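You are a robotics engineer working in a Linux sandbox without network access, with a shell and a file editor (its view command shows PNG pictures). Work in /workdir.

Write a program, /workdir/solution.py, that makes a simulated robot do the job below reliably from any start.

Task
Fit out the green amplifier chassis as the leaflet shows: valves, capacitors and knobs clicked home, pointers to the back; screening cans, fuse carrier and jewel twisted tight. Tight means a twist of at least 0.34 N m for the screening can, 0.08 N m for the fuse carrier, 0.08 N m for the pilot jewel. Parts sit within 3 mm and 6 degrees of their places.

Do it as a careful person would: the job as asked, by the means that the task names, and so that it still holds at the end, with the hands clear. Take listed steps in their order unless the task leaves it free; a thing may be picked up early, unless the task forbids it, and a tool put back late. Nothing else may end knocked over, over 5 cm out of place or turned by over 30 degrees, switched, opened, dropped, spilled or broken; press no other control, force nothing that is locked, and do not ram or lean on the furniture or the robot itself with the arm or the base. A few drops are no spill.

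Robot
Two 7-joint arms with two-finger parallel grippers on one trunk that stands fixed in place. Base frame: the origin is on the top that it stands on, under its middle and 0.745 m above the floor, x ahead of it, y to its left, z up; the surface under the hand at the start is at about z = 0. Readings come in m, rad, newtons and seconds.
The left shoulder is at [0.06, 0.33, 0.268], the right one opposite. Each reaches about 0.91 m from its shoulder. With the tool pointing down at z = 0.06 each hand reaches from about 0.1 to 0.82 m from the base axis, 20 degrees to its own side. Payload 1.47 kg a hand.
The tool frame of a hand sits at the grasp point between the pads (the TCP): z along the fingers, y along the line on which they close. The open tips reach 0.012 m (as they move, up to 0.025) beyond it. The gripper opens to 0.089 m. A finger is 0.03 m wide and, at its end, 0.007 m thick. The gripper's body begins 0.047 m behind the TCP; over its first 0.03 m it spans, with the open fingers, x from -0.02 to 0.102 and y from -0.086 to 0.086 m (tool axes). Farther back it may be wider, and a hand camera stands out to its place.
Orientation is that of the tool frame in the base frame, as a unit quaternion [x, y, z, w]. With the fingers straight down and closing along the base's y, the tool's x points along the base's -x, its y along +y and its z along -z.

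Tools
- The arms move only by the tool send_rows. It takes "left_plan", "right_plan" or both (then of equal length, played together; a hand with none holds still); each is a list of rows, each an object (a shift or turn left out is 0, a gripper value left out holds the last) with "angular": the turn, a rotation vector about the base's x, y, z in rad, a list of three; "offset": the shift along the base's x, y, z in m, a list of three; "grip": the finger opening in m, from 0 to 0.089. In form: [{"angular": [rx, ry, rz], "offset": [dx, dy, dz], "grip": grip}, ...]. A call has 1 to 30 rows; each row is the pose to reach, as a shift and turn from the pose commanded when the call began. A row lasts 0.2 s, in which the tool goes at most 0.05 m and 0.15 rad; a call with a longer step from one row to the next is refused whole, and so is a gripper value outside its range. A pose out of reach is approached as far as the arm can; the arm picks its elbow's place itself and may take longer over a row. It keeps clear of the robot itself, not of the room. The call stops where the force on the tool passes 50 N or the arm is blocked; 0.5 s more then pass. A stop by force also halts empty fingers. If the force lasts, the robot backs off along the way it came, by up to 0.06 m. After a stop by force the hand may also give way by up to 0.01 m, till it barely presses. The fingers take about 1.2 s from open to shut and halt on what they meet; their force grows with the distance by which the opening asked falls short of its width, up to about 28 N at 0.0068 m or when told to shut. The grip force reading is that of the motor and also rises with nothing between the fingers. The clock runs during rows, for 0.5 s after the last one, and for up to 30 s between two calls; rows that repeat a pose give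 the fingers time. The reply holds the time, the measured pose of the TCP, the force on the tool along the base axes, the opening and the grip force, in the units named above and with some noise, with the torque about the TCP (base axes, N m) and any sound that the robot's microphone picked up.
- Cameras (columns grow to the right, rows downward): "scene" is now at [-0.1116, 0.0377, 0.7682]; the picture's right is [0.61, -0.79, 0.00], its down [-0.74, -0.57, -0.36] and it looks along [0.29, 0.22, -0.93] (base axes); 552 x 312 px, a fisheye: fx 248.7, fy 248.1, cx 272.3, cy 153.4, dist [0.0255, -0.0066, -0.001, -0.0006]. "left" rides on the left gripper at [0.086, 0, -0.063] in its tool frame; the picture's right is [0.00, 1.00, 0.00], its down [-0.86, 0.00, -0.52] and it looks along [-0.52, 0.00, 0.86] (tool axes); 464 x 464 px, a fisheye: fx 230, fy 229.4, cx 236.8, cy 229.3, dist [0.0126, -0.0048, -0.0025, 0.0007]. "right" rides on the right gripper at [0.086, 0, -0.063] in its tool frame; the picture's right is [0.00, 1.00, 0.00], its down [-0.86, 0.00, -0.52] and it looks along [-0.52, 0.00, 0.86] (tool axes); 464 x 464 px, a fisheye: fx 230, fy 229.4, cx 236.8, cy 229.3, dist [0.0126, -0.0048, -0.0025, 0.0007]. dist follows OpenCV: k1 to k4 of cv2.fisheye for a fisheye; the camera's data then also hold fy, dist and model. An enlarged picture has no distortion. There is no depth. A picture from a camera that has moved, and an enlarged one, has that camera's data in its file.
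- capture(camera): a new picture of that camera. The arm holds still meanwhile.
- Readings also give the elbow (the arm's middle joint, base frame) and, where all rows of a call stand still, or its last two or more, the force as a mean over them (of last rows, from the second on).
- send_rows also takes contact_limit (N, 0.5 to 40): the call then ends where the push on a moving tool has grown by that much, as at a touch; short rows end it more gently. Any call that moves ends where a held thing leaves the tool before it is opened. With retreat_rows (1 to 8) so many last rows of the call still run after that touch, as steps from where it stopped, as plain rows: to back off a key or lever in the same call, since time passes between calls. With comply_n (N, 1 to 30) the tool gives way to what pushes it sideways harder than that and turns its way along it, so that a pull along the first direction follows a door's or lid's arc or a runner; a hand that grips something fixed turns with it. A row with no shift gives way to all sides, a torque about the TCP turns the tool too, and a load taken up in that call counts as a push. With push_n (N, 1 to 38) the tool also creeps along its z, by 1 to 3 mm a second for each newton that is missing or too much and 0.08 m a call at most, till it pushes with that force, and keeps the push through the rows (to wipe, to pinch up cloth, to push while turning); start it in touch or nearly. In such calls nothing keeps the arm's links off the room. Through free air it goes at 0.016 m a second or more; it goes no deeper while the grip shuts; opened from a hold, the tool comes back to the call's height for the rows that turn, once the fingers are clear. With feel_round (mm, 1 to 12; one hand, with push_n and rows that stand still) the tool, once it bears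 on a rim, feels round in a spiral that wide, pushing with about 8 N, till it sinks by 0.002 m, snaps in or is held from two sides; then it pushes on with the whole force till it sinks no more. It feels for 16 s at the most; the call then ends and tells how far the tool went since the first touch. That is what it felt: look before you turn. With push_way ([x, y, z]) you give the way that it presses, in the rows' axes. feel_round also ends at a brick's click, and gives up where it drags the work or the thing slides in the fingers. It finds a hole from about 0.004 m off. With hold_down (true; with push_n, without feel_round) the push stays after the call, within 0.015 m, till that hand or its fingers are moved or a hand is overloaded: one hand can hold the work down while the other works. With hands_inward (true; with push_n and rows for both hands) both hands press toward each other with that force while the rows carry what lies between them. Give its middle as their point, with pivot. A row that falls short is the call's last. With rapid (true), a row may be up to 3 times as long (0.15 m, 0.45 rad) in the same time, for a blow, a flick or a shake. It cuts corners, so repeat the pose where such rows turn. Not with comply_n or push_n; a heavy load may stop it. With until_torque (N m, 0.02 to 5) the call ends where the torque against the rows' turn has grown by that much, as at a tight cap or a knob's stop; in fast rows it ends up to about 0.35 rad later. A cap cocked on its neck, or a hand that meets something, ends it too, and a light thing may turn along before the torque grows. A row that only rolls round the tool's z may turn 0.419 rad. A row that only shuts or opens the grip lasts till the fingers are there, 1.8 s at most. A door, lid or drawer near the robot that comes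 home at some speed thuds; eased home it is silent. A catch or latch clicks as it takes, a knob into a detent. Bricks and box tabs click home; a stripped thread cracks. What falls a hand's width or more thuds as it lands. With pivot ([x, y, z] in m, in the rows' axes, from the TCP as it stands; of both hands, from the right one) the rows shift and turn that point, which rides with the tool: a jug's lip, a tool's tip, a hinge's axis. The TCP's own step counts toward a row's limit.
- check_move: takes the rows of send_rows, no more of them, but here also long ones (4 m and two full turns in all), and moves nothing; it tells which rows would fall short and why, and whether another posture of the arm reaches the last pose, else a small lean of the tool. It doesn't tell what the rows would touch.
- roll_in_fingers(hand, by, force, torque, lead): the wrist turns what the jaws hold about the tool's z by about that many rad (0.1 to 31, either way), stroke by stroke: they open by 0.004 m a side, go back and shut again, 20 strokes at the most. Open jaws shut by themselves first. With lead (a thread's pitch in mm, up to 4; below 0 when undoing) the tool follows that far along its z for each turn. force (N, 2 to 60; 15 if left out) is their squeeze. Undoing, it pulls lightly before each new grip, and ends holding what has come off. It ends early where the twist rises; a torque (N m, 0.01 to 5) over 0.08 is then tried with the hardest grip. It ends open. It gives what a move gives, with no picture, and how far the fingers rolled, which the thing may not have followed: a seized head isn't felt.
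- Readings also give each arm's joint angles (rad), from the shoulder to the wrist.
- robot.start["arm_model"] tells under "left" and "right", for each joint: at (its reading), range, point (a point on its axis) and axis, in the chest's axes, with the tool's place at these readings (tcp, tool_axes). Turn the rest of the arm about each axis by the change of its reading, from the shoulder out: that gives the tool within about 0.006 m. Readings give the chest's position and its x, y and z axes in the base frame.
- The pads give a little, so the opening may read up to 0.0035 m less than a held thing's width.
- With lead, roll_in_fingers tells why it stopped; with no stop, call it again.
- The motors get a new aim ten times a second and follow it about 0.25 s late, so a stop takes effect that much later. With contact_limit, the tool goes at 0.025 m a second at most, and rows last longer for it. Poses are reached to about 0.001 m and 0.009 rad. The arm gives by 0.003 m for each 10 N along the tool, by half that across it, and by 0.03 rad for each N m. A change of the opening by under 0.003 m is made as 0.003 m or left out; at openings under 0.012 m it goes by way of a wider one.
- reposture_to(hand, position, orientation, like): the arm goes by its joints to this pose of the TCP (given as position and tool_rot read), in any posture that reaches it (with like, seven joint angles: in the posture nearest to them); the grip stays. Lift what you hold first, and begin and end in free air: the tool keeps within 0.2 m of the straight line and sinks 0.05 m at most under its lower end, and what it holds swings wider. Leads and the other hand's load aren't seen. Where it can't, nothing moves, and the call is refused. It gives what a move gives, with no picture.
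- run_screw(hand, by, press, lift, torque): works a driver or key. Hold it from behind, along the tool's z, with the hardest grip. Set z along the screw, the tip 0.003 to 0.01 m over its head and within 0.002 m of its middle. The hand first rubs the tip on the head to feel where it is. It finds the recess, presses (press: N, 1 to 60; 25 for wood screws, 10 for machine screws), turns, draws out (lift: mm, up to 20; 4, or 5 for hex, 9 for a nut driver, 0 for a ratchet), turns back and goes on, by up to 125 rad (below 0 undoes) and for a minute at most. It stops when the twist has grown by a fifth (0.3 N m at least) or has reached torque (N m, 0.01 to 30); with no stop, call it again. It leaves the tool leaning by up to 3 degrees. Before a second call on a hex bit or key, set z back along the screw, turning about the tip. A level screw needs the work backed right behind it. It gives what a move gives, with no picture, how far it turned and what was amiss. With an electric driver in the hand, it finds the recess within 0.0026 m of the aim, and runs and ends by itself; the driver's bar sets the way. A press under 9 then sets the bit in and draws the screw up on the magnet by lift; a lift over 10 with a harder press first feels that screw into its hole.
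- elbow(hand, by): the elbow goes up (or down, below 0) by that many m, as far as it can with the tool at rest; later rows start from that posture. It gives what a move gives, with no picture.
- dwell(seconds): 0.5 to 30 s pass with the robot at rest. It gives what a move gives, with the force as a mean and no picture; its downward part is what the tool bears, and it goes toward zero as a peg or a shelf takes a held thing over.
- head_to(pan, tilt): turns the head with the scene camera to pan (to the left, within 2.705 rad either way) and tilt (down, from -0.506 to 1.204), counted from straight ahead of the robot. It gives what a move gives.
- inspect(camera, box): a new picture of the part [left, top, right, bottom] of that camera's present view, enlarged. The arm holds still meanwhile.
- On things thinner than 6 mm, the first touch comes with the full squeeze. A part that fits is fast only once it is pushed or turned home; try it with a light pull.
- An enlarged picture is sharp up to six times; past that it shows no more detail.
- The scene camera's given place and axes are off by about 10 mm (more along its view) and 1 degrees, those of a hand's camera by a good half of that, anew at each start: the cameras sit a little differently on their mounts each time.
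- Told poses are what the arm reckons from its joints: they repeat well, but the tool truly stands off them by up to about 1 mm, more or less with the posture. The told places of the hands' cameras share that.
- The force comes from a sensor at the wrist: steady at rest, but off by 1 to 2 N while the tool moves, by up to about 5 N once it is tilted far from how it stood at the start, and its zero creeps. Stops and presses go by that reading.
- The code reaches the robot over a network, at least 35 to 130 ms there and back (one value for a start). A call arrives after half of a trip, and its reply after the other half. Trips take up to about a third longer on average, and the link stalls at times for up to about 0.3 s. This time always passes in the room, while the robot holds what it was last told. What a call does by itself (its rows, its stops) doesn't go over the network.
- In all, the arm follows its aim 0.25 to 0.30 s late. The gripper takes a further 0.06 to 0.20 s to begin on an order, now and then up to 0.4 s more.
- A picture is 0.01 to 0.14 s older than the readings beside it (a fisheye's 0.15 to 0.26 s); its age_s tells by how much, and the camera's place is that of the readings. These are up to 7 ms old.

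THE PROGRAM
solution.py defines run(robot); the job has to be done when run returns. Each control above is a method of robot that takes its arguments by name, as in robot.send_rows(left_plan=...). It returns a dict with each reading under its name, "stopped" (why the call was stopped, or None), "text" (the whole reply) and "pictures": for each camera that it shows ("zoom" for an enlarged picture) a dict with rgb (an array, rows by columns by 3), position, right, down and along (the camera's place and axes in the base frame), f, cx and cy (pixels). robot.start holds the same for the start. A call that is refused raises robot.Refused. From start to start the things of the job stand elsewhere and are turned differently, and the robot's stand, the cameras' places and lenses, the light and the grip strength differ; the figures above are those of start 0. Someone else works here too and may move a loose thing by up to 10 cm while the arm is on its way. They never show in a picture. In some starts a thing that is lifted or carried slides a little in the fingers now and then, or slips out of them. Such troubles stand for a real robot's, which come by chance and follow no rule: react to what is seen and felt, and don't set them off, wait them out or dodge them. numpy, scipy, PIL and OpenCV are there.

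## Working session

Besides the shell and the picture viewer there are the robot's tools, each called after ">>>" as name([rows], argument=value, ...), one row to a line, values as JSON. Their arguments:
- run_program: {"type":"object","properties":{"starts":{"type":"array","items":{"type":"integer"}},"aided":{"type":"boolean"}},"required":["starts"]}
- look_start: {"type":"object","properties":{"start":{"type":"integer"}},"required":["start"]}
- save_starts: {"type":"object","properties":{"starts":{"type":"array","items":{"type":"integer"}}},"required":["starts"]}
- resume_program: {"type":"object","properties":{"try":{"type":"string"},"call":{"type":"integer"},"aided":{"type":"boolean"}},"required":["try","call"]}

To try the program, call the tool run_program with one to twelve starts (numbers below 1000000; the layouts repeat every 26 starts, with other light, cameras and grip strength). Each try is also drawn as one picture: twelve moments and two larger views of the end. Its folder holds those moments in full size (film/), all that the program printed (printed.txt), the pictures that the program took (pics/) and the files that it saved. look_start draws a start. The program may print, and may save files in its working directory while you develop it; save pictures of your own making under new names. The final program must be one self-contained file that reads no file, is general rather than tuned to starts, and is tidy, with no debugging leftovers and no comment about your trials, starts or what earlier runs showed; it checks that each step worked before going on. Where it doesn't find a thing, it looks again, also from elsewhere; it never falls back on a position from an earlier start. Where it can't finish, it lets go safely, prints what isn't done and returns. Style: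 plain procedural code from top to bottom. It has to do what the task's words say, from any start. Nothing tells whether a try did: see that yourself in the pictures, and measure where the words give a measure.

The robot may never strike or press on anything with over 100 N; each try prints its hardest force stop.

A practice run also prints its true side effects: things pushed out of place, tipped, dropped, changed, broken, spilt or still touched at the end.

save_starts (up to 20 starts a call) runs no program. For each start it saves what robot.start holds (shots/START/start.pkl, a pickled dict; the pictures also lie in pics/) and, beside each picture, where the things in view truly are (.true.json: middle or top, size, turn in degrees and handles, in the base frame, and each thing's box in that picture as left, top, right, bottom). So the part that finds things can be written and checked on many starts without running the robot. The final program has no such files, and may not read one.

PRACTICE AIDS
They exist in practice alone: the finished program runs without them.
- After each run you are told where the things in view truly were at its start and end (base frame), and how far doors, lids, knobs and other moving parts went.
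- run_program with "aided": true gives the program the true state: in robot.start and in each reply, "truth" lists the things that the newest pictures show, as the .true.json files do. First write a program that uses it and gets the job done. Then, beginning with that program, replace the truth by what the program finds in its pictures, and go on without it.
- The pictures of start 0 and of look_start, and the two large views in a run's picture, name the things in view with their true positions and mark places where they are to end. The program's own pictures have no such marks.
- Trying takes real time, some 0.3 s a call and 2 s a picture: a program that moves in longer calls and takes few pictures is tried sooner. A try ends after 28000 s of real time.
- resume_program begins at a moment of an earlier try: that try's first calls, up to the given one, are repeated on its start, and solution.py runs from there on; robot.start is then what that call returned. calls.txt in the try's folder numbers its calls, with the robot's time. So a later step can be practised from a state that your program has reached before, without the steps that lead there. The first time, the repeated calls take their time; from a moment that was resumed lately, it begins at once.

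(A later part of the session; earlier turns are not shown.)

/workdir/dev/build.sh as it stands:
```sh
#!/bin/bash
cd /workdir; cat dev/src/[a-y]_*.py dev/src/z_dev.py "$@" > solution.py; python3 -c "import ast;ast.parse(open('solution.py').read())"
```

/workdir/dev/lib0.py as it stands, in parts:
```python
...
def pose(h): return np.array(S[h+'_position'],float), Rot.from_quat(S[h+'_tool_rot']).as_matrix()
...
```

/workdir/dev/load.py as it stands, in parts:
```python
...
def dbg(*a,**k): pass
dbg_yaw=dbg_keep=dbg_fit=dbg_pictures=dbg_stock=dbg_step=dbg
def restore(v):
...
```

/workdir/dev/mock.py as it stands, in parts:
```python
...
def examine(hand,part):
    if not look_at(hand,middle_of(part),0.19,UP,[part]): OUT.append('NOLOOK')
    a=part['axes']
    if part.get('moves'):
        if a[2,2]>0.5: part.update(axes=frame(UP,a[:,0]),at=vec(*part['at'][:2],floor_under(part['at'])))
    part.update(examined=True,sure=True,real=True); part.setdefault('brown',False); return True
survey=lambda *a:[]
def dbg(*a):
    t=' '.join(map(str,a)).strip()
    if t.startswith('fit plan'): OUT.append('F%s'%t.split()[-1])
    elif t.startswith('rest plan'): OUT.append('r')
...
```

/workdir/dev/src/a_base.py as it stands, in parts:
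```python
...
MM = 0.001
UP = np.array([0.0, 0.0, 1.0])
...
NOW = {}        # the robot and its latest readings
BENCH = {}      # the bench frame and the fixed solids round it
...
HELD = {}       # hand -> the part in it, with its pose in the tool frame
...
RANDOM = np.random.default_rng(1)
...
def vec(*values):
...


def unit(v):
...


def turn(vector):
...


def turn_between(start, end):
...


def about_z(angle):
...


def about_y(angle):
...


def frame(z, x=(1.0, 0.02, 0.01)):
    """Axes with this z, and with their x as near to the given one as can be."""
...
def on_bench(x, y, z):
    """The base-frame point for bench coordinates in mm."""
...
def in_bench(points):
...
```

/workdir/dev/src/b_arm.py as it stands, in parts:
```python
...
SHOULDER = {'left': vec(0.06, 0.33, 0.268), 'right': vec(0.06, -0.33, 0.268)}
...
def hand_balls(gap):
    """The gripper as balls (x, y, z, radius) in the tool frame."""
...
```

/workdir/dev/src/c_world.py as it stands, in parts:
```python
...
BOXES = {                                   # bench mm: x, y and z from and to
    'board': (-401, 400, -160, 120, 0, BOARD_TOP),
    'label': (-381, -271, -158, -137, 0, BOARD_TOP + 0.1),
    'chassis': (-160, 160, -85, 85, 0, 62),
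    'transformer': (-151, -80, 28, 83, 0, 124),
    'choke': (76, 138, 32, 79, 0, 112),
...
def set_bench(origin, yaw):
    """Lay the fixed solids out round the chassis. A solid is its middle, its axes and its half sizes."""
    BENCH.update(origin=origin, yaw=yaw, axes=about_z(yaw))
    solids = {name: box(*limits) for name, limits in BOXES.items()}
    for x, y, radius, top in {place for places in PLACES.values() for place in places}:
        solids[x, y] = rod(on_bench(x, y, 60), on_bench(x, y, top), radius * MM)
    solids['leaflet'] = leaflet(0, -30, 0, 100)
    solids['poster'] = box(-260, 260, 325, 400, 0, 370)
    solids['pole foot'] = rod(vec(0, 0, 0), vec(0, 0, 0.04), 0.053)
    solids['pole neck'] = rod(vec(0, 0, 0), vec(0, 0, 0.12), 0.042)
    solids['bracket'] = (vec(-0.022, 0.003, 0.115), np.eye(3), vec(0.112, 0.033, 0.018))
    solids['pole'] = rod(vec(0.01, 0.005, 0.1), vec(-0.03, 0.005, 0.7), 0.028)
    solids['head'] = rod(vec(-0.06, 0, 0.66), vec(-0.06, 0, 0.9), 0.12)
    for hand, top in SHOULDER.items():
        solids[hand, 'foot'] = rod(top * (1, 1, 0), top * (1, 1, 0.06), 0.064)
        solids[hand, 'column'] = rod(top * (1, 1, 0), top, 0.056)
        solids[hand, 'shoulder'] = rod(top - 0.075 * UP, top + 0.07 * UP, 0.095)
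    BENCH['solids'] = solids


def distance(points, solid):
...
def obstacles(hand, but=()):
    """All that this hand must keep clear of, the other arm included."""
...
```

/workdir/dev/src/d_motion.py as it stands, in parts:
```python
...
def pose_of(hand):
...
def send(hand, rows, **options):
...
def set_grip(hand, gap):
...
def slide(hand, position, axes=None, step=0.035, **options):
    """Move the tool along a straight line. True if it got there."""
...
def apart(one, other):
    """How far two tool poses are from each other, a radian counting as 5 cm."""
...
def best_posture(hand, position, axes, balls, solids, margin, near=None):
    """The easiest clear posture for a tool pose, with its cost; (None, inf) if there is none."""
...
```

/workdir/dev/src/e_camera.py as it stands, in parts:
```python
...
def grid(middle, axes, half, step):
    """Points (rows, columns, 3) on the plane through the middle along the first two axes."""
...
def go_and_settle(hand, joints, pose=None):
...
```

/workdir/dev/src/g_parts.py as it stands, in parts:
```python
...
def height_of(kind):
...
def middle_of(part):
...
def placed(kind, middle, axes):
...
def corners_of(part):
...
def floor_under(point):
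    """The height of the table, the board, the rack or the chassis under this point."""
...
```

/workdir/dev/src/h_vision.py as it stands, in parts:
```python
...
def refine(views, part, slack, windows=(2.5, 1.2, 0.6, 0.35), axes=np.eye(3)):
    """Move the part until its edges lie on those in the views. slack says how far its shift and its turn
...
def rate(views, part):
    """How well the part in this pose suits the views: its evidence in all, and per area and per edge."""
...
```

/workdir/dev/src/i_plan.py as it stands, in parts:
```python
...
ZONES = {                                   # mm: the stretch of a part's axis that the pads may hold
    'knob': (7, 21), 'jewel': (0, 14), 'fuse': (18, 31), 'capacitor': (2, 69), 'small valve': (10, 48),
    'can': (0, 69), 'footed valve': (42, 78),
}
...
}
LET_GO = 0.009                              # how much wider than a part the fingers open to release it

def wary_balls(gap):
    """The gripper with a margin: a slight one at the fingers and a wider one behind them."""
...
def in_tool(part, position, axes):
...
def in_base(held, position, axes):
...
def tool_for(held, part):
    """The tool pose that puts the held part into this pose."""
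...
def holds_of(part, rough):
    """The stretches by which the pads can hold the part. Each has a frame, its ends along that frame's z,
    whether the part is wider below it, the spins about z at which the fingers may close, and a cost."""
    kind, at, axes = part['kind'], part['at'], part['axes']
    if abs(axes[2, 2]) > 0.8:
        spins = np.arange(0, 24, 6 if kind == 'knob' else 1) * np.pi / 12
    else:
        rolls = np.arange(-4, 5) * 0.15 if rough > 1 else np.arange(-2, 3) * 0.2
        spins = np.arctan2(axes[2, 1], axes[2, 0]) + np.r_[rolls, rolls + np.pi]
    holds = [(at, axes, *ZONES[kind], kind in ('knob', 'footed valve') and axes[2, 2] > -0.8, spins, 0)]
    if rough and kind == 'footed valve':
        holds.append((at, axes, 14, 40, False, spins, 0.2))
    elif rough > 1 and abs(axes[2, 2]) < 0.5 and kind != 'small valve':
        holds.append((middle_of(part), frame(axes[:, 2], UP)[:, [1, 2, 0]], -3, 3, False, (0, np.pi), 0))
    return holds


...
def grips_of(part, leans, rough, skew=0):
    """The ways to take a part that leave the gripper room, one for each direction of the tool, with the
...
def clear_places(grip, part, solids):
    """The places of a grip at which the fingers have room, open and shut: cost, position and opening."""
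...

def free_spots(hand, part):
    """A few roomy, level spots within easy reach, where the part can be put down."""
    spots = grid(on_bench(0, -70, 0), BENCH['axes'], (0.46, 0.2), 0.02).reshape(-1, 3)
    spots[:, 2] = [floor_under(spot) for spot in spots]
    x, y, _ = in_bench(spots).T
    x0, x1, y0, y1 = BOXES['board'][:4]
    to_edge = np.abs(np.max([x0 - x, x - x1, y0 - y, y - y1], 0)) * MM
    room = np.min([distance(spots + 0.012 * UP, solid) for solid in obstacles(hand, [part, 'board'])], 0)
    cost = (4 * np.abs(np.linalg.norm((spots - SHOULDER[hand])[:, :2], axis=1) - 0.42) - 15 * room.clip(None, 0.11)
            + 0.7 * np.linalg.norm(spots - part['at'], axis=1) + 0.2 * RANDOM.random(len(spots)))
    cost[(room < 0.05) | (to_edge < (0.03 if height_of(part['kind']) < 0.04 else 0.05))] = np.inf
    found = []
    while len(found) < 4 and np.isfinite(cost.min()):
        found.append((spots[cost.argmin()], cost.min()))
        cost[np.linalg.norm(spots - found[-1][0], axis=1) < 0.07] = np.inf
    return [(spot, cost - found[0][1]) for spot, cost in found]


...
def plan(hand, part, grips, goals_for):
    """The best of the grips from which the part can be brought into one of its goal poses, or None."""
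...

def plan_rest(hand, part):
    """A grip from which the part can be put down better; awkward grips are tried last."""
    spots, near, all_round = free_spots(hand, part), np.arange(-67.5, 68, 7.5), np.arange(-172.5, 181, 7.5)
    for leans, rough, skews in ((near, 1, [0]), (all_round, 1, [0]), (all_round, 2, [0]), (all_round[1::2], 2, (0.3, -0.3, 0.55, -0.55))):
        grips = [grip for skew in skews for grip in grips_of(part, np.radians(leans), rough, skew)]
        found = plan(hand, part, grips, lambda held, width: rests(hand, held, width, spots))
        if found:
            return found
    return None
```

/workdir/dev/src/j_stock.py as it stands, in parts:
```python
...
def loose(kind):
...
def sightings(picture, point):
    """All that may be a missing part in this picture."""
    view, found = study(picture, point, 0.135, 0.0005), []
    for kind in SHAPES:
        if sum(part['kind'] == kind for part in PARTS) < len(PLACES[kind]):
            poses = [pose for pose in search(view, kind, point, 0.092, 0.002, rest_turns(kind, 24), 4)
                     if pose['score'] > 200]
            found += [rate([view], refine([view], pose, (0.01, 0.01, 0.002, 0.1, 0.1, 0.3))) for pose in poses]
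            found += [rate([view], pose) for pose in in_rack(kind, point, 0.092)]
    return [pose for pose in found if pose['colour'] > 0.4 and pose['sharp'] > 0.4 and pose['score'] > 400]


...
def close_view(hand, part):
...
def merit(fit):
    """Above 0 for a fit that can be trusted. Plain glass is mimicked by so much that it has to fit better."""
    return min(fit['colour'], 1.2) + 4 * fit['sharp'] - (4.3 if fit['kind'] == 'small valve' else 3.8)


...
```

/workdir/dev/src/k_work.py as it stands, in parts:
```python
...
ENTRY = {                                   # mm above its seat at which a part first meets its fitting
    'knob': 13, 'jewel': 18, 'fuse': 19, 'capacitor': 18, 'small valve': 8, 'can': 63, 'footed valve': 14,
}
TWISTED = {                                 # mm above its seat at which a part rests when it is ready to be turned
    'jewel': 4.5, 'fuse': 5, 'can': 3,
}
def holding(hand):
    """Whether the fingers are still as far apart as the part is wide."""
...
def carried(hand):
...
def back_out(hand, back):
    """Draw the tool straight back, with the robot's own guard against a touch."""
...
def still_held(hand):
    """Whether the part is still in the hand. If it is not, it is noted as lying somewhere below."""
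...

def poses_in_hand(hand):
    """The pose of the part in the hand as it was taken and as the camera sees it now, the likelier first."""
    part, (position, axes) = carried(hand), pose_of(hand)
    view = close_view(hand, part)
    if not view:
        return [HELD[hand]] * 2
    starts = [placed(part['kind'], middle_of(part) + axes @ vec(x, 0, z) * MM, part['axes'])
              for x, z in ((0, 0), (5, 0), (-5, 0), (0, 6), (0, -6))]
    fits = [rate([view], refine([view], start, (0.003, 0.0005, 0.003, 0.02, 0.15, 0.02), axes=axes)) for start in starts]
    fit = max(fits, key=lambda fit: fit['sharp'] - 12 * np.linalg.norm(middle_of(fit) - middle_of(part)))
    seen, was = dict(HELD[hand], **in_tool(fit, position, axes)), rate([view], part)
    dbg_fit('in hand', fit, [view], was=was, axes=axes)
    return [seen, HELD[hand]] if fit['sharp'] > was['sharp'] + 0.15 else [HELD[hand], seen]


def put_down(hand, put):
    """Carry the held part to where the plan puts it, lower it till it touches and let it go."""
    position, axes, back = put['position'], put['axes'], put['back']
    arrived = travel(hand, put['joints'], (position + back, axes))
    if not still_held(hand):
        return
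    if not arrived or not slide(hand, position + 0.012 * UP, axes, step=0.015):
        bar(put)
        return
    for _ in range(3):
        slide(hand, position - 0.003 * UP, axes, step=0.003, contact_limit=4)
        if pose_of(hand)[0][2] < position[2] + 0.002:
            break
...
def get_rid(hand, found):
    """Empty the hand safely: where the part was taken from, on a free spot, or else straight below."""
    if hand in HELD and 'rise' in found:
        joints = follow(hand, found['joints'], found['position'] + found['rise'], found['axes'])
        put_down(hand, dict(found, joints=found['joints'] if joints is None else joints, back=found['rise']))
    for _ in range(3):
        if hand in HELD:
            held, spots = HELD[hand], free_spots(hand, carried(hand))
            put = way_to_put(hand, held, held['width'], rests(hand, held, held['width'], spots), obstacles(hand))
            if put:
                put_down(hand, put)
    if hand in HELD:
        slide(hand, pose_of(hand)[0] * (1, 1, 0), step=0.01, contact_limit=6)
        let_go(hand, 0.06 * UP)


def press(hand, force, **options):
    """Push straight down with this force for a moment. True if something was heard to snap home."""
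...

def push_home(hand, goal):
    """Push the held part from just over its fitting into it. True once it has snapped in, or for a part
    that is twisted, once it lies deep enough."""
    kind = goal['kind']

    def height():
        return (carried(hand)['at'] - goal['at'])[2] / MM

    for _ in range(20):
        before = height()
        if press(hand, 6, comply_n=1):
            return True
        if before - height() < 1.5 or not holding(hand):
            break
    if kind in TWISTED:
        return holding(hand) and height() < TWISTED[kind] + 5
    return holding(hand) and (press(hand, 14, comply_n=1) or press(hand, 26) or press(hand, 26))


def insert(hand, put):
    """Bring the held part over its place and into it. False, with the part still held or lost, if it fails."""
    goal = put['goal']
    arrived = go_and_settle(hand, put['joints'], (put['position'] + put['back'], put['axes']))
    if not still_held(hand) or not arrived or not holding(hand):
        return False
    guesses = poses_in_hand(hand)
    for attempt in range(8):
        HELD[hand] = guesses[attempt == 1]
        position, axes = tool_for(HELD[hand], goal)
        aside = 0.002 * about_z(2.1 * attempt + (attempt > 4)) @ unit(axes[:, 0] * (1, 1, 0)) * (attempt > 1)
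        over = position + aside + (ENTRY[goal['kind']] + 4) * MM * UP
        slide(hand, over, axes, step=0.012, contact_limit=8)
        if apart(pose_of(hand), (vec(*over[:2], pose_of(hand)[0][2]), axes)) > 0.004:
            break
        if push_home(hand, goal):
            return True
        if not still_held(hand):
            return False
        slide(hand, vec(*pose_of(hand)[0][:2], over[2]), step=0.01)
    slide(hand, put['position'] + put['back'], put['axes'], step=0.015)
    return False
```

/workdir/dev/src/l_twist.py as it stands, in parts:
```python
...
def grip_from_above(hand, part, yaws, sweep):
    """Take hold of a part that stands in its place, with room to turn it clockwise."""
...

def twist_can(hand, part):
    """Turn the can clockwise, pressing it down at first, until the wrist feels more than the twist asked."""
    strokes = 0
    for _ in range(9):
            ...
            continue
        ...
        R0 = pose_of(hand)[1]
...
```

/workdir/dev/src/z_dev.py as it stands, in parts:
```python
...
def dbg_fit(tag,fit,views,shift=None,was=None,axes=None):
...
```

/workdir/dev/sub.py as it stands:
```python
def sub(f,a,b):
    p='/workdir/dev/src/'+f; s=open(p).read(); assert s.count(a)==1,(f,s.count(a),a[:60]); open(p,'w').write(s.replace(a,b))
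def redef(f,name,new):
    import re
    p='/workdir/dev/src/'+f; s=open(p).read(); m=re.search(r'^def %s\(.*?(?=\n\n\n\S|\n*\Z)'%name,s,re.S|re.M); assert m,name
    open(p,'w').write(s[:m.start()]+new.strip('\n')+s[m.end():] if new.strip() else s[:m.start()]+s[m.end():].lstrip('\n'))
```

```bash
cd /workdir; export OMP_NUM_THREADS=1; cat > /tmp/e3.py <<'E'
exec(open('/workdir/dev/sub.py').read())
# vision
sub('j_stock.py',"""    return [pose for pose in found if pose['colour'] > 0.4 and pose['sharp'] > 0.4 and pose['score'] > 400]""",
"""    return [pose for pose in found if pose['colour'] > 0.4 and pose['sharp'] > 0.4 and pose['score'] > 400
            and corners_of(pose)[:, 2].min() < floor_under(middle_of(pose)) + 0.02]""")
sub('j_stock.py',"""(4.3 if fit['kind'] == 'small valve' else 3.8)""","""(4.3 if fit['kind'] == 'small valve' and not fit.get('racked') else 3.7)""")
# own body
sub('c_world.py',"vec(0.112, 0.033, 0.018))","vec(0.116, 0.037, 0.022))")
sub('c_world.py',"vec(-0.03, 0.005, 0.7), 0.028)","vec(-0.03, 0.005, 0.7), 0.035)")
sub('c_world.py',"top + 0.07 * UP, 0.095)","top + 0.07 * UP, 0.103)")
# resting
redef('i_plan.py','free_spots','''
def ease_of_taking(hand, spot, solids):
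    """For each heading of a part's top, the cost of a grip from that side when the part lies at the spot."""
    slants = [about_z(heading) @ about_y(np.pi + 0.75) @ about_z(np.pi) for heading in HEADINGS]
    return [best_posture(hand, spot + 0.03 * UP, axes, hand_balls(0.04), solids, 0.008)[1] for axes in slants]


def free_spots(hand, part):
    """A few roomy, level spots within easy reach where the part can be put down, each with its costs."""
    spots = grid(on_bench(0, -70, 0), BENCH['axes'], (0.46, 0.2), 0.02).reshape(-1, 3)
    spots[:, 2] = [floor_under(spot) for spot in spots]
    x, y, _ = in_bench(spots).T
    x0, x1, y0, y1 = BOXES['board'][:4]
    to_edge = np.abs(np.max([x0 - x, x - x1, y0 - y, y - y1], 0)) * MM
    solids = obstacles(hand, [part, 'board'])
    room = np.min([distance(spots + 0.012 * UP, solid) for solid in solids], 0)
    cost = (4 * np.abs(np.linalg.norm((spots - SHOULDER[hand])[:, :2], axis=1) - 0.42) - 15 * room.clip(None, 0.11)
            + 0.7 * np.linalg.norm(spots - part['at'], axis=1) + 0.2 * RANDOM.random(len(spots)))
    cost[(room < 0.05) | (to_edge < (0.03 if height_of(part['kind']) < 0.04 else 0.05))] = np.inf
    found = []
    while len(found) < 5 and np.isfinite(cost.min()):
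        found.append((spots[cost.argmin()], cost.min()))
        cost[np.linalg.norm(spots - found[-1][0], axis=1) < 0.11] = np.inf
    return [(spot, cost - found[0][1], ease_of_taking(hand, spot, solids)) for spot, cost in found]
''')
redef('i_plan.py','rests','''
def rests(held, width, spots, may_lie=True):
    """Poses in which the held part may be let go so that it is easier to fit: standing, if it can stand,
    or lying so that it can be taken from its top."""
    kind, goals, balls = held['kind'], [], np.vstack([wary_balls(width), wary_balls(min(0.089, width + LET_GO))])
    lean, pitches = np.arctan2(-held['axes'][0, 2], -held['axes'][2, 2]), {}
    if abs(held['axes'][1, 2]) < 0.7 and kind in ('knob', 'jewel', 'capacitor', 'can'):
        tilts = (0, 0.15, 0.3, 0.45, 0.56) if kind == 'knob' else (0,)
        pitches = {np.sign(lean) * tilt - lean: 2.5 * tilt ** 2 for tilt in tilts}
    if may_lie:
        pitches.update({np.sign(lean) * np.pi / 2 - lean: 2} if abs(held['axes'][1, 2]) < 0.7 else {0: 2, 0.4: 2, -0.4: 2})
    for pitch, cost in pitches.items():
        tool = about_y(np.pi + pitch)
        level = in_base(held, np.zeros(3), tool)
        lowest = corners_of(level)[:, 2].min()
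        drop = max(0, lowest - (balls[:, :3] @ tool[2] - balls[:, 3]).min() + 0.0002)
        if tool[2, 2] > -0.45 or drop > (0.007 if kind == 'knob' or cost else 0):
            continue
        for axes in about_z(HEADINGS) @ level['axes']:
            heading = np.cos(HEADINGS - np.arctan2(axes[1, 2], axes[0, 2])).argmax()
            for spot, more, ease in spots:
                later = 0.4 * min(ease[heading], 5) if axes[2, 2] < 0.7 else 0
                goals.append(dict(placed(kind, spot + (middle_of(level)[2] - lowest + drop) * UP, axes),
                                  cost=cost + more + later + 150 * drop + 2 * max(0, tool[2, 2] + 0.72)))
    return goals
''')
sub('i_plan.py',"LET_GO = 0.009 ","HEADINGS = np.arange(16) * np.pi / 8\nLET_GO = 0.009 ")
redef('i_plan.py','plan_rest','''
def plan_rest(hand, part):
    """A grip from which the part can be put down better. A short part is stood up if that can be done,
    and awkward grips are tried last."""
    spots, near, all_round = free_spots(hand, part), np.arange(-67.5, 68, 7.5), np.arange(-172.5, 181, 7.5)
    stages = [(near, 1, [0], False)] * (part['kind'] in ('knob', 'jewel'))
    stages += [(near, 1, [0], True), (all_round, 1, [0], True), (all_round, 2, [0], True),
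               (all_round[1::2], 2, (0.3, -0.3, 0.55, -0.55), True)]
    for leans, rough, skews, may_lie in stages:
        grips = [grip for skew in skews for grip in grips_of(part, np.radians(leans), rough, skew)]
        found = plan(hand, part, grips, lambda held, width: rests(held, width, spots, may_lie))
        if found:
            return found
    return None
''')
sub('k_work.py',"rests(hand, held, held['width'], spots)","rests(held, held['width'], spots)")
# in hand
redef('k_work.py','poses_in_hand','''
def poses_in_hand(hand):
    """The pose of the part in the hand as it was believed and as the camera sees it now, the likelier first.
    The part may have slid along the pads or swung between them."""
    part, (position, axes) = carried(hand), pose_of(hand)
    view = close_view(hand, part)
    if not view:
        return [HELD[hand]] * 2

    def seen_from(x, z, angle):
        swung = turn(angle * axes[:, 1])
        start = placed(part['kind'], position + swung @ (middle_of(part) - position) + axes @ vec(x, 0, z) * MM,
                       swung @ part['axes'])
        return rate([view], refine([view], start, (0.003, 0.0005, 0.003, 0.02, 0.15, 0.02), axes=axes))

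    def likeliest(fits):
        return max(fits, key=lambda fit: fit['sharp'] - 8 * np.linalg.norm(middle_of(fit) - middle_of(part)))

    shifts, was = ((0, 0), (5, 0), (-5, 0), (0, 6), (0, -6)), rate([view], part)
    fit = likeliest([seen_from(x, z, 0) for x, z in shifts])
    if fit['sharp'] < 0.85:
        fit = likeliest([fit] + [seen_from(x, z, angle) for x, z in shifts for angle in (0.25, -0.25, 0.5, -0.5)])
    seen = dict(HELD[hand], **in_tool(fit, position, axes))
    dbg_fit('in hand', fit, [view], was=was, axes=axes)
    moved = fit['sharp'] - was['sharp'] > (0.09 if fit['sharp'] > 0.9 else 0.15)
    return [seen, HELD[hand]] if moved else [HELD[hand], seen]
''')
redef('k_work.py','push_home','''
def push_home(hand, goal):
    """Push the held part from just over its fitting into it, and hard only if it has entered. True once it
    has snapped in, or for a part that is twisted, once it lies deep enough."""
    kind = goal['kind']

    def height():
        return (carried(hand)['at'] - goal['at'])[2] / MM

    for _ in range(20):
        before = height()
        if press(hand, 6, comply_n=1):
            return True
        if before - height() < 1.5 or not holding(hand):
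            break
    if kind in TWISTED or not holding(hand):
        return holding(hand) and height() < TWISTED[kind] + 5
    before = height()
    if press(hand, 14, comply_n=1):
        return True
    entered = height() < 0.5 * ENTRY[kind] or (before - height() > 1.1 and 'valve' in kind)
    return entered and holding(hand) and (press(hand, 26) or press(hand, 26))
''')
redef('k_work.py','insert','''
def insert(hand, put):
    """Bring the held part over its place and into it. False, with the part still held or lost, if it fails."""
    goal = put['goal']
    arrived = go_and_settle(hand, put['joints'], (put['position'] + put['back'], put['axes']))
    if not still_held(hand) or not arrived or not holding(hand):
        return False
    for attempt in range(6):
        likelier, other = poses_in_hand(hand)
        HELD[hand] = other if attempt == 1 else likelier
        position, axes = tool_for(HELD[hand], goal)
        if np.linalg.norm(turn_between(put['axes'], axes)) > 0.17:
            break
        aside = 0.0022 * about_z((0, 0, 0, 2, 1, 3)[attempt] * np.pi / 2) @ unit(np.cross(axes[:, 1], UP)) * (attempt > 1)
        over = position + aside + (ENTRY[goal['kind']] + 4) * MM * UP
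        slide(hand, over, axes, step=0.012, contact_limit=8)
        if apart(pose_of(hand), (vec(*over[:2], pose_of(hand)[0][2]), axes)) > 0.004:
            break
        if push_home(hand, goal):
            return True
        if not still_held(hand):
            return False
        slide(hand, vec(*pose_of(hand)[0][:2], over[2] + 0.003), step=0.01)
    slide(hand, put['position'] + put['back'], put['axes'], step=0.015)
    return False
''')
redef('l_twist.py','twist_can','''
def roll(hand, angle, **options):
    """Turn the tool clockwise, seen from above. True if the twist reached the limit given."""
    rows = [{'angular': [0, 0, -0.125 * k]} for k in range(1, round(angle / 0.125) + 1)]
    return 'torque' in (send(hand, rows, **options)['stopped'] or '')


def twist_can(hand, part):
    """Turn the can clockwise, pressing it down at first, until the wrist feels more than the twist asked.
    The wrist springs back when it stops, so a short turn follows before the fingers open."""
    strokes = 0
    for _ in range(9):
        if not grip_from_above(hand, part, np.radians([45, 225, 35, 215, 55, 235]), 1.75):
            continue
        load, tight = NOW[hand + '_torque'][2] - NOW['idle torque'], False
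        R0 = pose_of(hand)[1]
        if strokes:
            tight = roll(hand, 1.25, until_torque=max(0.05, max(0.36, 0.4 - 0.01 * strokes) - load))
            dbg('  stroke turned %.2f' % turn_between(R0, pose_of(hand)[1])[2], dbg_yaw(hand, part))
            roll(hand, 0.5)
        else:
            roll(hand, 1.75, until_torque=0.45, push_n=5)
        dbg('  twist', strokes, 'load %.2f turned %.2f tq %.2f' % (load, turn_between(R0, pose_of(hand)[1])[2], NOW[hand + '_torque'][2] - NOW['idle torque']), in_bench(pose_of(hand)[0]).round(1), 'TIGHT' if tight else '', dbg_yaw(hand, part))
        set_grip(hand, 0.038)
        back_out(hand, 0.05 * UP)
        if tight:
            return True
        strokes += 1
    return False
''')
E
python3 /tmp/e3.py; bash dev/build.sh; cat > dev/t33.py <<'E'
exec(open('/workdir/dev/load.py').read())
for run,ns in (('024_start13',(272,291,311,346,369,409)),('024_start1',(336,344,366,379,400))):
    L=load(run)
    for n in ns:
        v=restore(min([v for v in L if v['tag']=='close'],key=lambda v:abs(v['n']-n))); lf=BENCH['solids']; set_bench(*v['bench']); BENCH['solids'].update({k:lf[k] for k in lf if 'leaflet' in str(k)})
        p=loose('knob')[0]; A=BENCH['axes'].T@p['axes']
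        print(run[4:],v['n'],in_bench(middle_of(p)).round(),'z',A[:,2].round(1),end='')
        t=time.time(); f=plan_rest('left',p)
        if f: print(' cost %.1f'%f['cost'],'w %.1f'%(f['width']/MM),'tool z',(f['axes'][:,2]@BENCH['axes']).round(1),'put %.1f'%f['put']['cost'],'goal %.1f'%f['put']['goal']['cost'],in_bench(middle_of(f['put']['goal'])).round(),(f['put']['goal']['axes'][:,2]@BENCH['axes']).round(1),'%.0fs'%(time.time()-t))
        else: print(None)
for s,c,e in free_spots('left',p): print(in_bench(s).round(),round(c,1),np.round(e,1))
print((about_z(0)@about_y(np.pi+0.75)@about_z(np.pi)).round(2))
E
python3 dev/t33.py | cut -c1-200
```

```text
start13 273 [265. 153.   8.] z [-0.1  1.  -0.2] cost 4.5 w 28.8 tool z [-0.   0.2 -1. ] put 3.9 goal 4.0 [460.  10.  11.] [-0.4 -0.9  0. ] 1s
start13 292 [436.  30.   9.] z [-0.3 -0.9 -0.2] cost 4.4 w 29.5 tool z [-0.1 -0.3 -0.9] put 3.7 goal 4.0 [460.  10.  11.] [ 0.4 -0.9  0. ] 1s
start13 311 [459.   8.  10.] z [-0.  -1.  -0.2] cost 4.4 w 29.3 tool z [-0.  -0.5 -0.9] put 3.8 goal 4.0 [440.  30.  11.] [ 0.4 -0.9  0. ] 1s
start13 345 [461.  27.  10.] z [-0.5 -0.8 -0.3] cost 4.2 w 28.8 tool z [-0.  -0.1 -1. ] put 3.7 goal 4.0 [460.  50.  11.] [ 0.7 -0.7 -0. ] 1s
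start13 368 [456.   8.   9.] z [-0.7 -0.7 -0.3] cost 4.3 w 28.9 tool z [ 0.  0. -1.] put 3.5 goal 4.0 [440.  30.  11.] [-1.  0.  0.] 1s
start13 410 [457.   8.   9.] z [-0.7 -0.7 -0.3] cost 4.4 w 28.9 tool z [-0.1 -0.1 -1. ] put 3.7 goal 4.0 [460.  30.  11.] [-0.4 -0.9  0. ] 1s
start1 344 [433.  15.   8.] z [ 1.  -0.1 -0.2] cost 2.0 w 29.0 tool z [-0.5  0.1 -0.9] put 0.8 goal 0.8 [440.  30.  15.] [ 0.5 -0.2  0.8] 1s
start1 344 [433.  15.   8.] z [ 1.  -0.1 -0.2] cost 2.0 w 29.0 tool z [-0.5  0.1 -0.9] put 0.8 goal 0.8 [440.  30.  15.] [ 0.5 -0.2  0.8] 1s
start1 365 [443.  29.   9.] z [-0.5 -0.9 -0.2] cost 3.4 w 29.5 tool z [-0.  -0.1 -1. ] put 3.0 goal 3.4 [220.  50.  23.] [0.4 0.9 0. ] 1s
start1 378 [440.  29.  10.] z [-0.3 -0.9 -0.3] cost 3.3 w 28.9 tool z [-0.  -0.1 -1. ] put 2.8 goal 3.1 [340.  50.  23.] [-1.  0.  0.] 0s
start1 397 [458.   5.   9.] z [-0.4 -0.9 -0.3] cost 3.9 w 28.9 tool z [-0.1 -0.3 -0.9] put 3.0 goal 3.3 [320.  50.  23.] [ 0.9 -0.4  0. ] 1s
[440.  30.   0.] 0.0 [inf inf inf inf inf inf inf inf inf inf inf inf inf inf inf inf]
[-200. -270.    0.] 0.5 [inf inf inf inf inf inf inf inf inf inf inf inf inf inf inf inf]
[320.  50.  12.] 1.0 [0.9 0.9 1.1 1.  inf inf inf inf inf 1.  1.  1.  1.  1.1 1.  1. ]
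[ -40. -270.    0.] 1.0 [inf inf inf inf inf inf inf inf inf inf inf inf inf inf inf inf]
[ 340. -210.    0.] 1.1 [inf inf inf inf inf inf inf inf inf inf inf inf inf inf inf inf]
[[ 0.73  0.   -0.68]
 [ 0.   -1.    0.  ]
 [-0.68 -0.   -0.73]]
```

```bash
cd /workdir; export OMP_NUM_THREADS=1; cat > /tmp/e4.py <<'E'
exec(open('/workdir/dev/sub.py').read())
sub('i_plan.py',"""    slants = [about_z(heading) @ about_y(np.pi + 0.75) @ about_z(np.pi) for heading in HEADINGS]
    return [best_posture(hand, spot + 0.03 * UP, axes, hand_balls(0.04), solids, 0.008)[1] for axes in slants]""",
"""    return [best_posture(hand, spot + 0.05 * UP, axes, hand_balls(0.04), solids, 0.008)[1]
            for axes in about_z(HEADINGS) @ about_y(np.pi + 0.75)]""")
sub('i_plan.py',"""    holds = [(at, axes, *ZONES[kind], kind in ('knob', 'footed valve') and axes[2, 2] > -0.8, spins, 0)]""",
"""    holds = [(at, axes, *ZONES[kind], kind == 'footed valve' or (kind == 'knob' and axes[2, 2] > 0.8), spins, 0)]""")
E
python3 /tmp/e4.py; python3 dev/t33.py | cut -c1-200
```

```text
start13 273 [265. 153.   8.] z [-0.1  1.  -0.2] cost 2.7 w 28.8 tool z [-0.  0. -1.] put 2.0 goal 2.2 [460.  10.  11.] [-1.  0.  0.] 1s
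start13 292 [436.  30.   9.] z [-0.3 -0.9 -0.2] cost 2.2 w 29.5 tool z [ 0.1  0.1 -1. ] put 1.6 goal 2.1 [460.  10.  11.] [-0.7  0.7  0. ] 1s
start13 311 [459.   8.  10.] z [-0.  -1.  -0.2] cost 2.8 w 29.3 tool z [-0.  -0.4 -0.9] put 2.2 goal 2.1 [440.  30.  11.] [-0.9  0.4  0. ] 1s
start13 345 [461.  27.  10.] z [-0.5 -0.8 -0.3] cost 2.5 w 28.8 tool z [ 0.1  0.3 -1. ] put 1.5 goal 2.2 [460.  50.  11.] [-0.7  0.7  0. ] 1s
start13 368 [456.   8.   9.] z [-0.7 -0.7 -0.3] cost 2.6 w 28.9 tool z [-0.1 -0.1 -1. ] put 1.9 goal 2.1 [440.  30.  11.] [-0.9  0.4  0. ] 1s
start13 410 [457.   8.   9.] z [-0.7 -0.7 -0.3] cost 2.6 w 28.9 tool z [-0.1 -0.1 -1. ] put 2.0 goal 2.1 [460.  30.  11.] [-0.9  0.4  0. ] 1s
start1 344 [433.  15.   8.] z [ 1.  -0.1 -0.2] cost 2.0 w 29.0 tool z [-0.5  0.1 -0.9] put 0.8 goal 0.8 [440.  30.  15.] [ 0.5 -0.2  0.8] 1s
start1 344 [433.  15.   8.] z [ 1.  -0.1 -0.2] cost 2.0 w 29.0 tool z [-0.5  0.1 -0.9] put 0.8 goal 0.8 [440.  30.  15.] [ 0.5 -0.2  0.8] 1s
start1 365 [443.  29.   9.] z [-0.5 -0.9 -0.2] cost 2.1 w 29.5 tool z [ 0.1  0.1 -1. ] put 1.5 goal 2.1 [440.  30.  11.] [-0.7  0.7  0. ] 1s
start1 378 [440.  29.  10.] z [-0.3 -0.9 -0.3] cost 2.4 w 28.9 tool z [ 0.1  0.3 -1. ] put 1.5 goal 2.2 [460.  50.  11.] [-1.  0. -0.] 1s
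start1 397 [458.   5.   9.] z [-0.4 -0.9 -0.3] cost 3.1 w 29.5 tool z [ 0.2  0.1 -1. ] put 1.7 goal 2.2 [440.  30.  11.] [-1.  0.  0.] 1s
[440.  30.   0.] 0.0 [0.3 0.3 0.4 0.5 1.3 inf inf inf inf inf inf inf inf 0.8 0.5 0.4]
[-200. -270.    0.] 0.5 [0.5 0.7 0.8 0.6 0.4 0.4 0.3 0.4 0.5 0.3 0.2 0.4 0.4 0.3 0.3 0.4]
[320.  50.  12.] 1.0 [-0.2 -0.3 -0.3  0.  -0.1  0.3  0.   0.5  inf -0.2 -0.1 -0.1  0.1  0.4  0.1 -0.1]
[ -40. -270.    0.] 1.0 [0.3 0.5 0.6 0.4 0.3 0.2 0.2 0.6 inf inf inf 2.3 0.7 0.2 0.2 0.2]
[ 340. -210.    0.] 1.1 [1.  1.  inf inf inf inf inf 1.8 1.1 0.3 inf inf inf inf 0.6 0.5]
[[ 0.73  0.   -0.68]
 [ 0.   -1.    0.  ]
 [-0.68 -0.   -0.73]]
```

```bash
cd /workdir; export OMP_NUM_THREADS=1; cat > dev/t35.py <<'E'
exec(open('/workdir/dev/load.py').read())
L=load('024_start13')
for n in (291,346):
    v=restore(min([v for v in L if v['tag']=='close'],key=lambda v:abs(v['n']-n))); lf=BENCH['solids']; set_bench(*v['bench']); BENCH['solids'].update({k:lf[k] for k in lf if 'leaflet' in str(k)})
    p=loose('knob')[0]; A=BENCH['axes'].T@p['axes']; a=np.arctan2(0.4,-0.9)-np.arctan2(A[1,2],A[0,2])
    m=middle_of(p); p.update(placed('knob',on_bench(440,30,m[2]/MM),about_z(a)@p['axes']))
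    print('x',(BENCH['axes'].T@p['axes'])[:,0].round(2),'z',(BENCH['axes'].T@p['axes'])[:,2].round(2))
    spots=free_spots('left',p); so=obstacles('left',[p])
    for lean in np.arange(-90,91,7.5):
        s=''
        for g in grips_of(p,np.radians([lean]),1):
            P=clear_places(g,p,so); best=None
            for c,pos,gap in P:
                h=in_tool(g['part'],pos,g['axes']); R=rests(h,g['width'],spots,False)
                if R: b=c+g['cost']+min(r['cost'] for r in R); best=b if best is None else min(best,b)
            s+=' [cam%s yz%.1f %d %s]'%('^' if g['axes'][2,0]>0 else 'v',g['axes'][2,1],len(P),best and round(best,1)) if P else ''
        if s and lean<0: print(lean,s)
    f=plan_rest('left',p); print(f['cost'],f['put']['goal']['axes'][2,2])
E
python3 dev/t35.py | cut -c1-200
```

```text
x [ 0.43  0.85 -0.31] z [-0.9   0.4  -0.15]
-90.0  [camv yz0.2 5 2.7] [camv yz0.0 30 1.6] [camv yz-0.2 1 3.4]
-82.5  [camv yz0.0 16 1.4]
-75.0  [camv yz0.0 14 1.4]
1.5875166227958282 0.8472551110134162
x [0.4  0.92 0.01] z [-0.87  0.39 -0.29]
-90.0  [camv yz0.2 4 3.0] [camv yz0.0 20 1.7] [camv yz-0.2 1 None]
-82.5  [camv yz0.0 12 1.7]
1.8339101726031037 0.8472551110134162
```

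```bash
cd /workdir; export OMP_NUM_THREADS=1; cat > /tmp/e5.py <<'E'
exec(open('/workdir/dev/sub.py').read())
sub('i_plan.py',"""    stages = [(near, 1, [0], False)] * (part['kind'] in ('knob', 'jewel'))
""","""    stages = [(all_round, 1, [0], False), (all_round, 2, [0], False)][:1 + part.get('moves', 0)]
    stages *= part['kind'] in ('knob', 'jewel')
""")
sub('i_plan.py',"""    cost = (4 * np.abs(np.linalg.norm((spots - SHOULDER[hand])[:, :2], axis=1) - 0.42) - 15 * room.clip(None, 0.11)
            + 0.7 * np.linalg.norm(spots - part['at'], axis=1) + 0.2 * RANDOM.random(len(spots)))""",
"""    away = np.linalg.norm(spots - part['at'], axis=1)
    cost = (4 * np.abs(np.linalg.norm((spots - SHOULDER[hand])[:, :2], axis=1) - 0.42) - 15 * room.clip(None, 0.11)
            + 0.7 * away + 0.5 * part.get('moves', 0) * (away < 0.1) + 0.2 * RANDOM.random(len(spots)))""")
E
python3 /tmp/e5.py; python3 dev/t33.py | cut -c1-200 | head -11; cat > /tmp/p.py <<'E'
s=open('/workdir/dev/mock.py').read()
s=s.replace("""        if a[2,2]>0.5: part.update(axes=frame(UP,a[:,0]),at=vec(*part['at'][:2],floor_under(part['at'])))
""","""        if a[2,2]>0.5: part.update(axes=frame(UP,a[:,0]),at=vec(*part['at'][:2],floor_under(part['at'])))
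        elif part['kind']=='knob' and abs(a[2,2])<0.5:
            z=unit(a[:,2]*(1,1,0)); x=np.cross(UP,z); x*=np.sign(x@a[:,0]); B=np.c_[x,np.cross(z,x),z]; sg=np.sign(B[2,1])
            B=B@turn([0.3*sg,0,0]) if RANDOM.random()<0.5 else B@turn([0.17*sg,0,0])@about_z(-0.33*sg)
            n=placed('knob',middle_of(part),B); n['at']=n['at']+UP*(floor_under(n['at'])-corners_of(n)[:,2].min()); part.update(n); assert B[2,2]<0
""")
open('/workdir/dev/mock.py','w').write(s)
E
python3 /tmp/p.py; L1=""; L2=""; for s in 0 2 4 6 8 10 12 14 16 18 20 22 24; do L1="$L1 $s,0"; L2="$L2 $((s+1)),1"; done; (timeout 570 python3 dev/mock.py $L1 > /tmp/m1.txt 2>&1 & timeout 570 python3 dev/mock.py $L2 > /tmp/m2.txt 2>&1; wait); cat /tmp/m1.txt /tmp/m2.txt | sed -E 's/\|smF0\|smF0\|smF0//; s/ None//' | cut -c1-200
```

```text
start13 273 [265. 153.   8.] z [-0.1  1.  -0.2] cost 2.7 w 28.8 tool z [-0.  0. -1.] put 2.0 goal 2.2 [460.  10.  11.] [-1.  0.  0.] 2s
start13 292 [436.  30.   9.] z [-0.3 -0.9 -0.2] cost 2.4 w 29.5 tool z [ 0.1  0.4 -0.9] put 1.1 goal 1.1 [ -60. -190.   17.] [0.2 0.5 0.8] 1s
start13 311 [459.   8.  10.] z [-0.  -1.  -0.2] cost 2.7 w 29.3 tool z [-0.  -0.4 -0.9] put 2.1 goal 2.1 [440. 130.  11.] [-0.7 -0.7  0. ] 3s
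start13 345 [461.  27.  10.] z [-0.5 -0.8 -0.3] cost 3.4 w 29.5 tool z [ 0.3  0.2 -0.9] put 2.1 goal 1.6 [ -40. -210.   18.] [0.2 0.5 0.8] 4s
start13 368 [456.   8.   9.] z [-0.7 -0.7 -0.3] cost 4.2 w 29.5 tool z [ 0.3  0.1 -0.9] put 2.7 goal 2.2 [ -40. -210.   20.] [0.2 0.5 0.8] 3s
start13 410 [457.   8.   9.] z [-0.7 -0.7 -0.3] cost 3.8 w 29.5 tool z [ 0.3  0.1 -0.9] put 2.4 goal 1.6 [460. 130.  18.] [-0.4  0.4  0.8] 4s
start1 344 [433.  15.   8.] z [ 1.  -0.1 -0.2] cost 2.0 w 29.0 tool z [-0.5  0.1 -0.9] put 0.8 goal 0.8 [460. 130.  15.] [ 0.5 -0.   0.8] 1s
start1 344 [433.  15.   8.] z [ 1.  -0.1 -0.2] cost 2.0 w 29.0 tool z [-0.5  0.1 -0.9] put 0.8 goal 0.8 [460. 110.  15.] [ 0.5 -0.2  0.8] 1s
start1 365 [443.  29.   9.] z [-0.5 -0.9 -0.2] cost 3.1 w 29.5 tool z [ 0.2  0.4 -0.9] put 1.8 goal 1.7 [-200. -270.   21.] [-0.5 -0.2  0.8] 2s
start1 378 [440.  29.  10.] z [-0.3 -0.9 -0.3] cost 4.0 w 29.5 tool z [ 0.3  0.2 -0.9] put 2.4 goal 1.9 [-200. -270.   20.] [-0.5 -0.2  0.8] 1s
start1 397 [458.   5.   9.] z [-0.4 -0.9 -0.3] cost 2.5 w 28.9 tool z [-0.1 -0.3 -0.9] put 1.7 goal 1.9 [360.  50.  23.] [-0.7 -0.7  0. ] 3s
0 0 19s 96 r|knF7|knF7|knrF0|knrF0|je|fuF60|carF52|carF0|caF60|caF52|carF45|foF52|foF52|foF52
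2 0 19s 89 |knF0|knF0|knF0|knrF0|je|furF60|caF45|caF52|caF45|caF60|carF45|foF0|foF52short|forF60
4 0 21s 102 r|knF0|knF0|knF0|knF0|je|fuF52|carF60|carF52|caF60|carF45|carF60|foF45|foF45|forF52
6 0 14s 93 r|knF0|knF0|knF8|knrF0|je|furF60|caF38|carF52|caF53|caF52|caF38|foF52|foF52|forF60
8 0 20s 93 |knF0|knF0|knF22|knrF0|je|fuF45<t0>|carF52|carF52|caF0|caF60|caF60|foF52|foF60|foF52
10 0 23s 108 r|knF0|knF0|knF8|knrrF0|je|furF60|caF0|caF53|caF60|carF52|carF45|foF0|foF60|forF60
12 0 14s 79 |knF0|knF0|knF0|knF15|je|fuF60|caF0|carF52|caF45|caF52|caF52|foF38|foF60|foF60
14 0 20s 97 rr|knF0|knF0|knF0|knrF0|je|furF60|caF45|carF52|caF0|caF45|caF60|foF60|foF60|forF52
16 0 14s 84 r|knF0|knF0|knF0|knrF0|je|fuF60|caF60|caF45|caF60|caF52|carF60|foF45|foF52|foF60
18 0 18s 94 r|knF0|knF0|knF0|knF0|je|furF60|caF60|carF52|caF0|caF60|carF60|foF60|foF45|forF52
20 0 24s 93 r|knF0|knF0|knF7|knF0|je|furF60|caF53|carF0|caF45|caF45|caF60|foF60|foF60|forF60
22 0 18s 95 r|knF0|knF0|knF0|knF8|je|furF60|caF60|carF52|caF52|caF60|carF60|foF52|foF45|forF60
24 0 21s 87 |knF0|knF0|knF0|knF7|je|fuF53|carF52|carF52|caF45|caF45|caF45|foF52|foF60|forF60
1 1 19s 96 |knF0|knF0|knF7|knrrF0|je|fuF60|caF60|carF52|caF60|carF52|carF60|foF45|forF60|foF52
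3 1 17s 96 r|knF0|knF0|knF8|knF0|je|furF60|carF60|carF45|caF60|caF45|caF52|foF0|foF60|foF60
5 1 20s 104 r|knF0|knF0|knrF0|knrF0|je|fuF30|caF60|carF52|caF60|caF45|caF45|foF60|forF60|forF60
7 1 15s 92 r|knF0|knF0|knF0|knrF0|je|fuF52|caF38|carF52|caF45|carF45|carF60|foF0|foF60|foF60
9 1 16s 96 r|knF0|knF0|knF8|knrF0|je|fuF60|caF38|carF52|caF45|caF60|caF60|foF60|forF60|forF60
11 1 15s 88 r|knF0|knF0|knF0|knF0|je|furF60|caF60|carF52|caF0|caF60|carF60|foF60|foF60|foF38
13 1 24s 106 |knF0|knF0|knF8|knrF8|jeF0|fuF38<t0>|caF60|carF60|caF60|caF45|carF52|foF45|foF52|forF60
15 1 24s 93 r|knF0|knF7|knrF7|knrF0|je|fuF60|caF52|caF38|caF45|caF45|caF60<t0><t1><t2>rF60|foF60|foF52|foF0
17 1 18s 92 |knF0|knF8|knF0|knF0|je|furF60|caF0|caF52|caF45|carF0|carF60|foF45|foF60|foF53
19 1 16s 83 |knF0|knF0|knF0|knF0|je|fuF38|caF52|carF52|caF60|caF52|caF60|foF0|foF60|forF60
21 1 19s 97 r|knF0|knF0|knF0|knF8|je|furF45|caF60|carF60|caF45|carF0|carF52|foF45|foF45|foF0
23 1 15s 88 r|knF0|knF0|knF0|knF0|je|fuF60|caF60|carF45|caF0|caF52|carF60|foF0|foF45|foF60
25 1 16s 93 r|knF0|knF0|knF8|knrF0|je|fuF52|caF45|carF45|caF60|caF52|caF45|foF60|foF52|forF60
```

```bash
cd /workdir; bash dev/build.sh; cp -r dev/src /workdir/dev/src_026
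```

```text
(no output)
```

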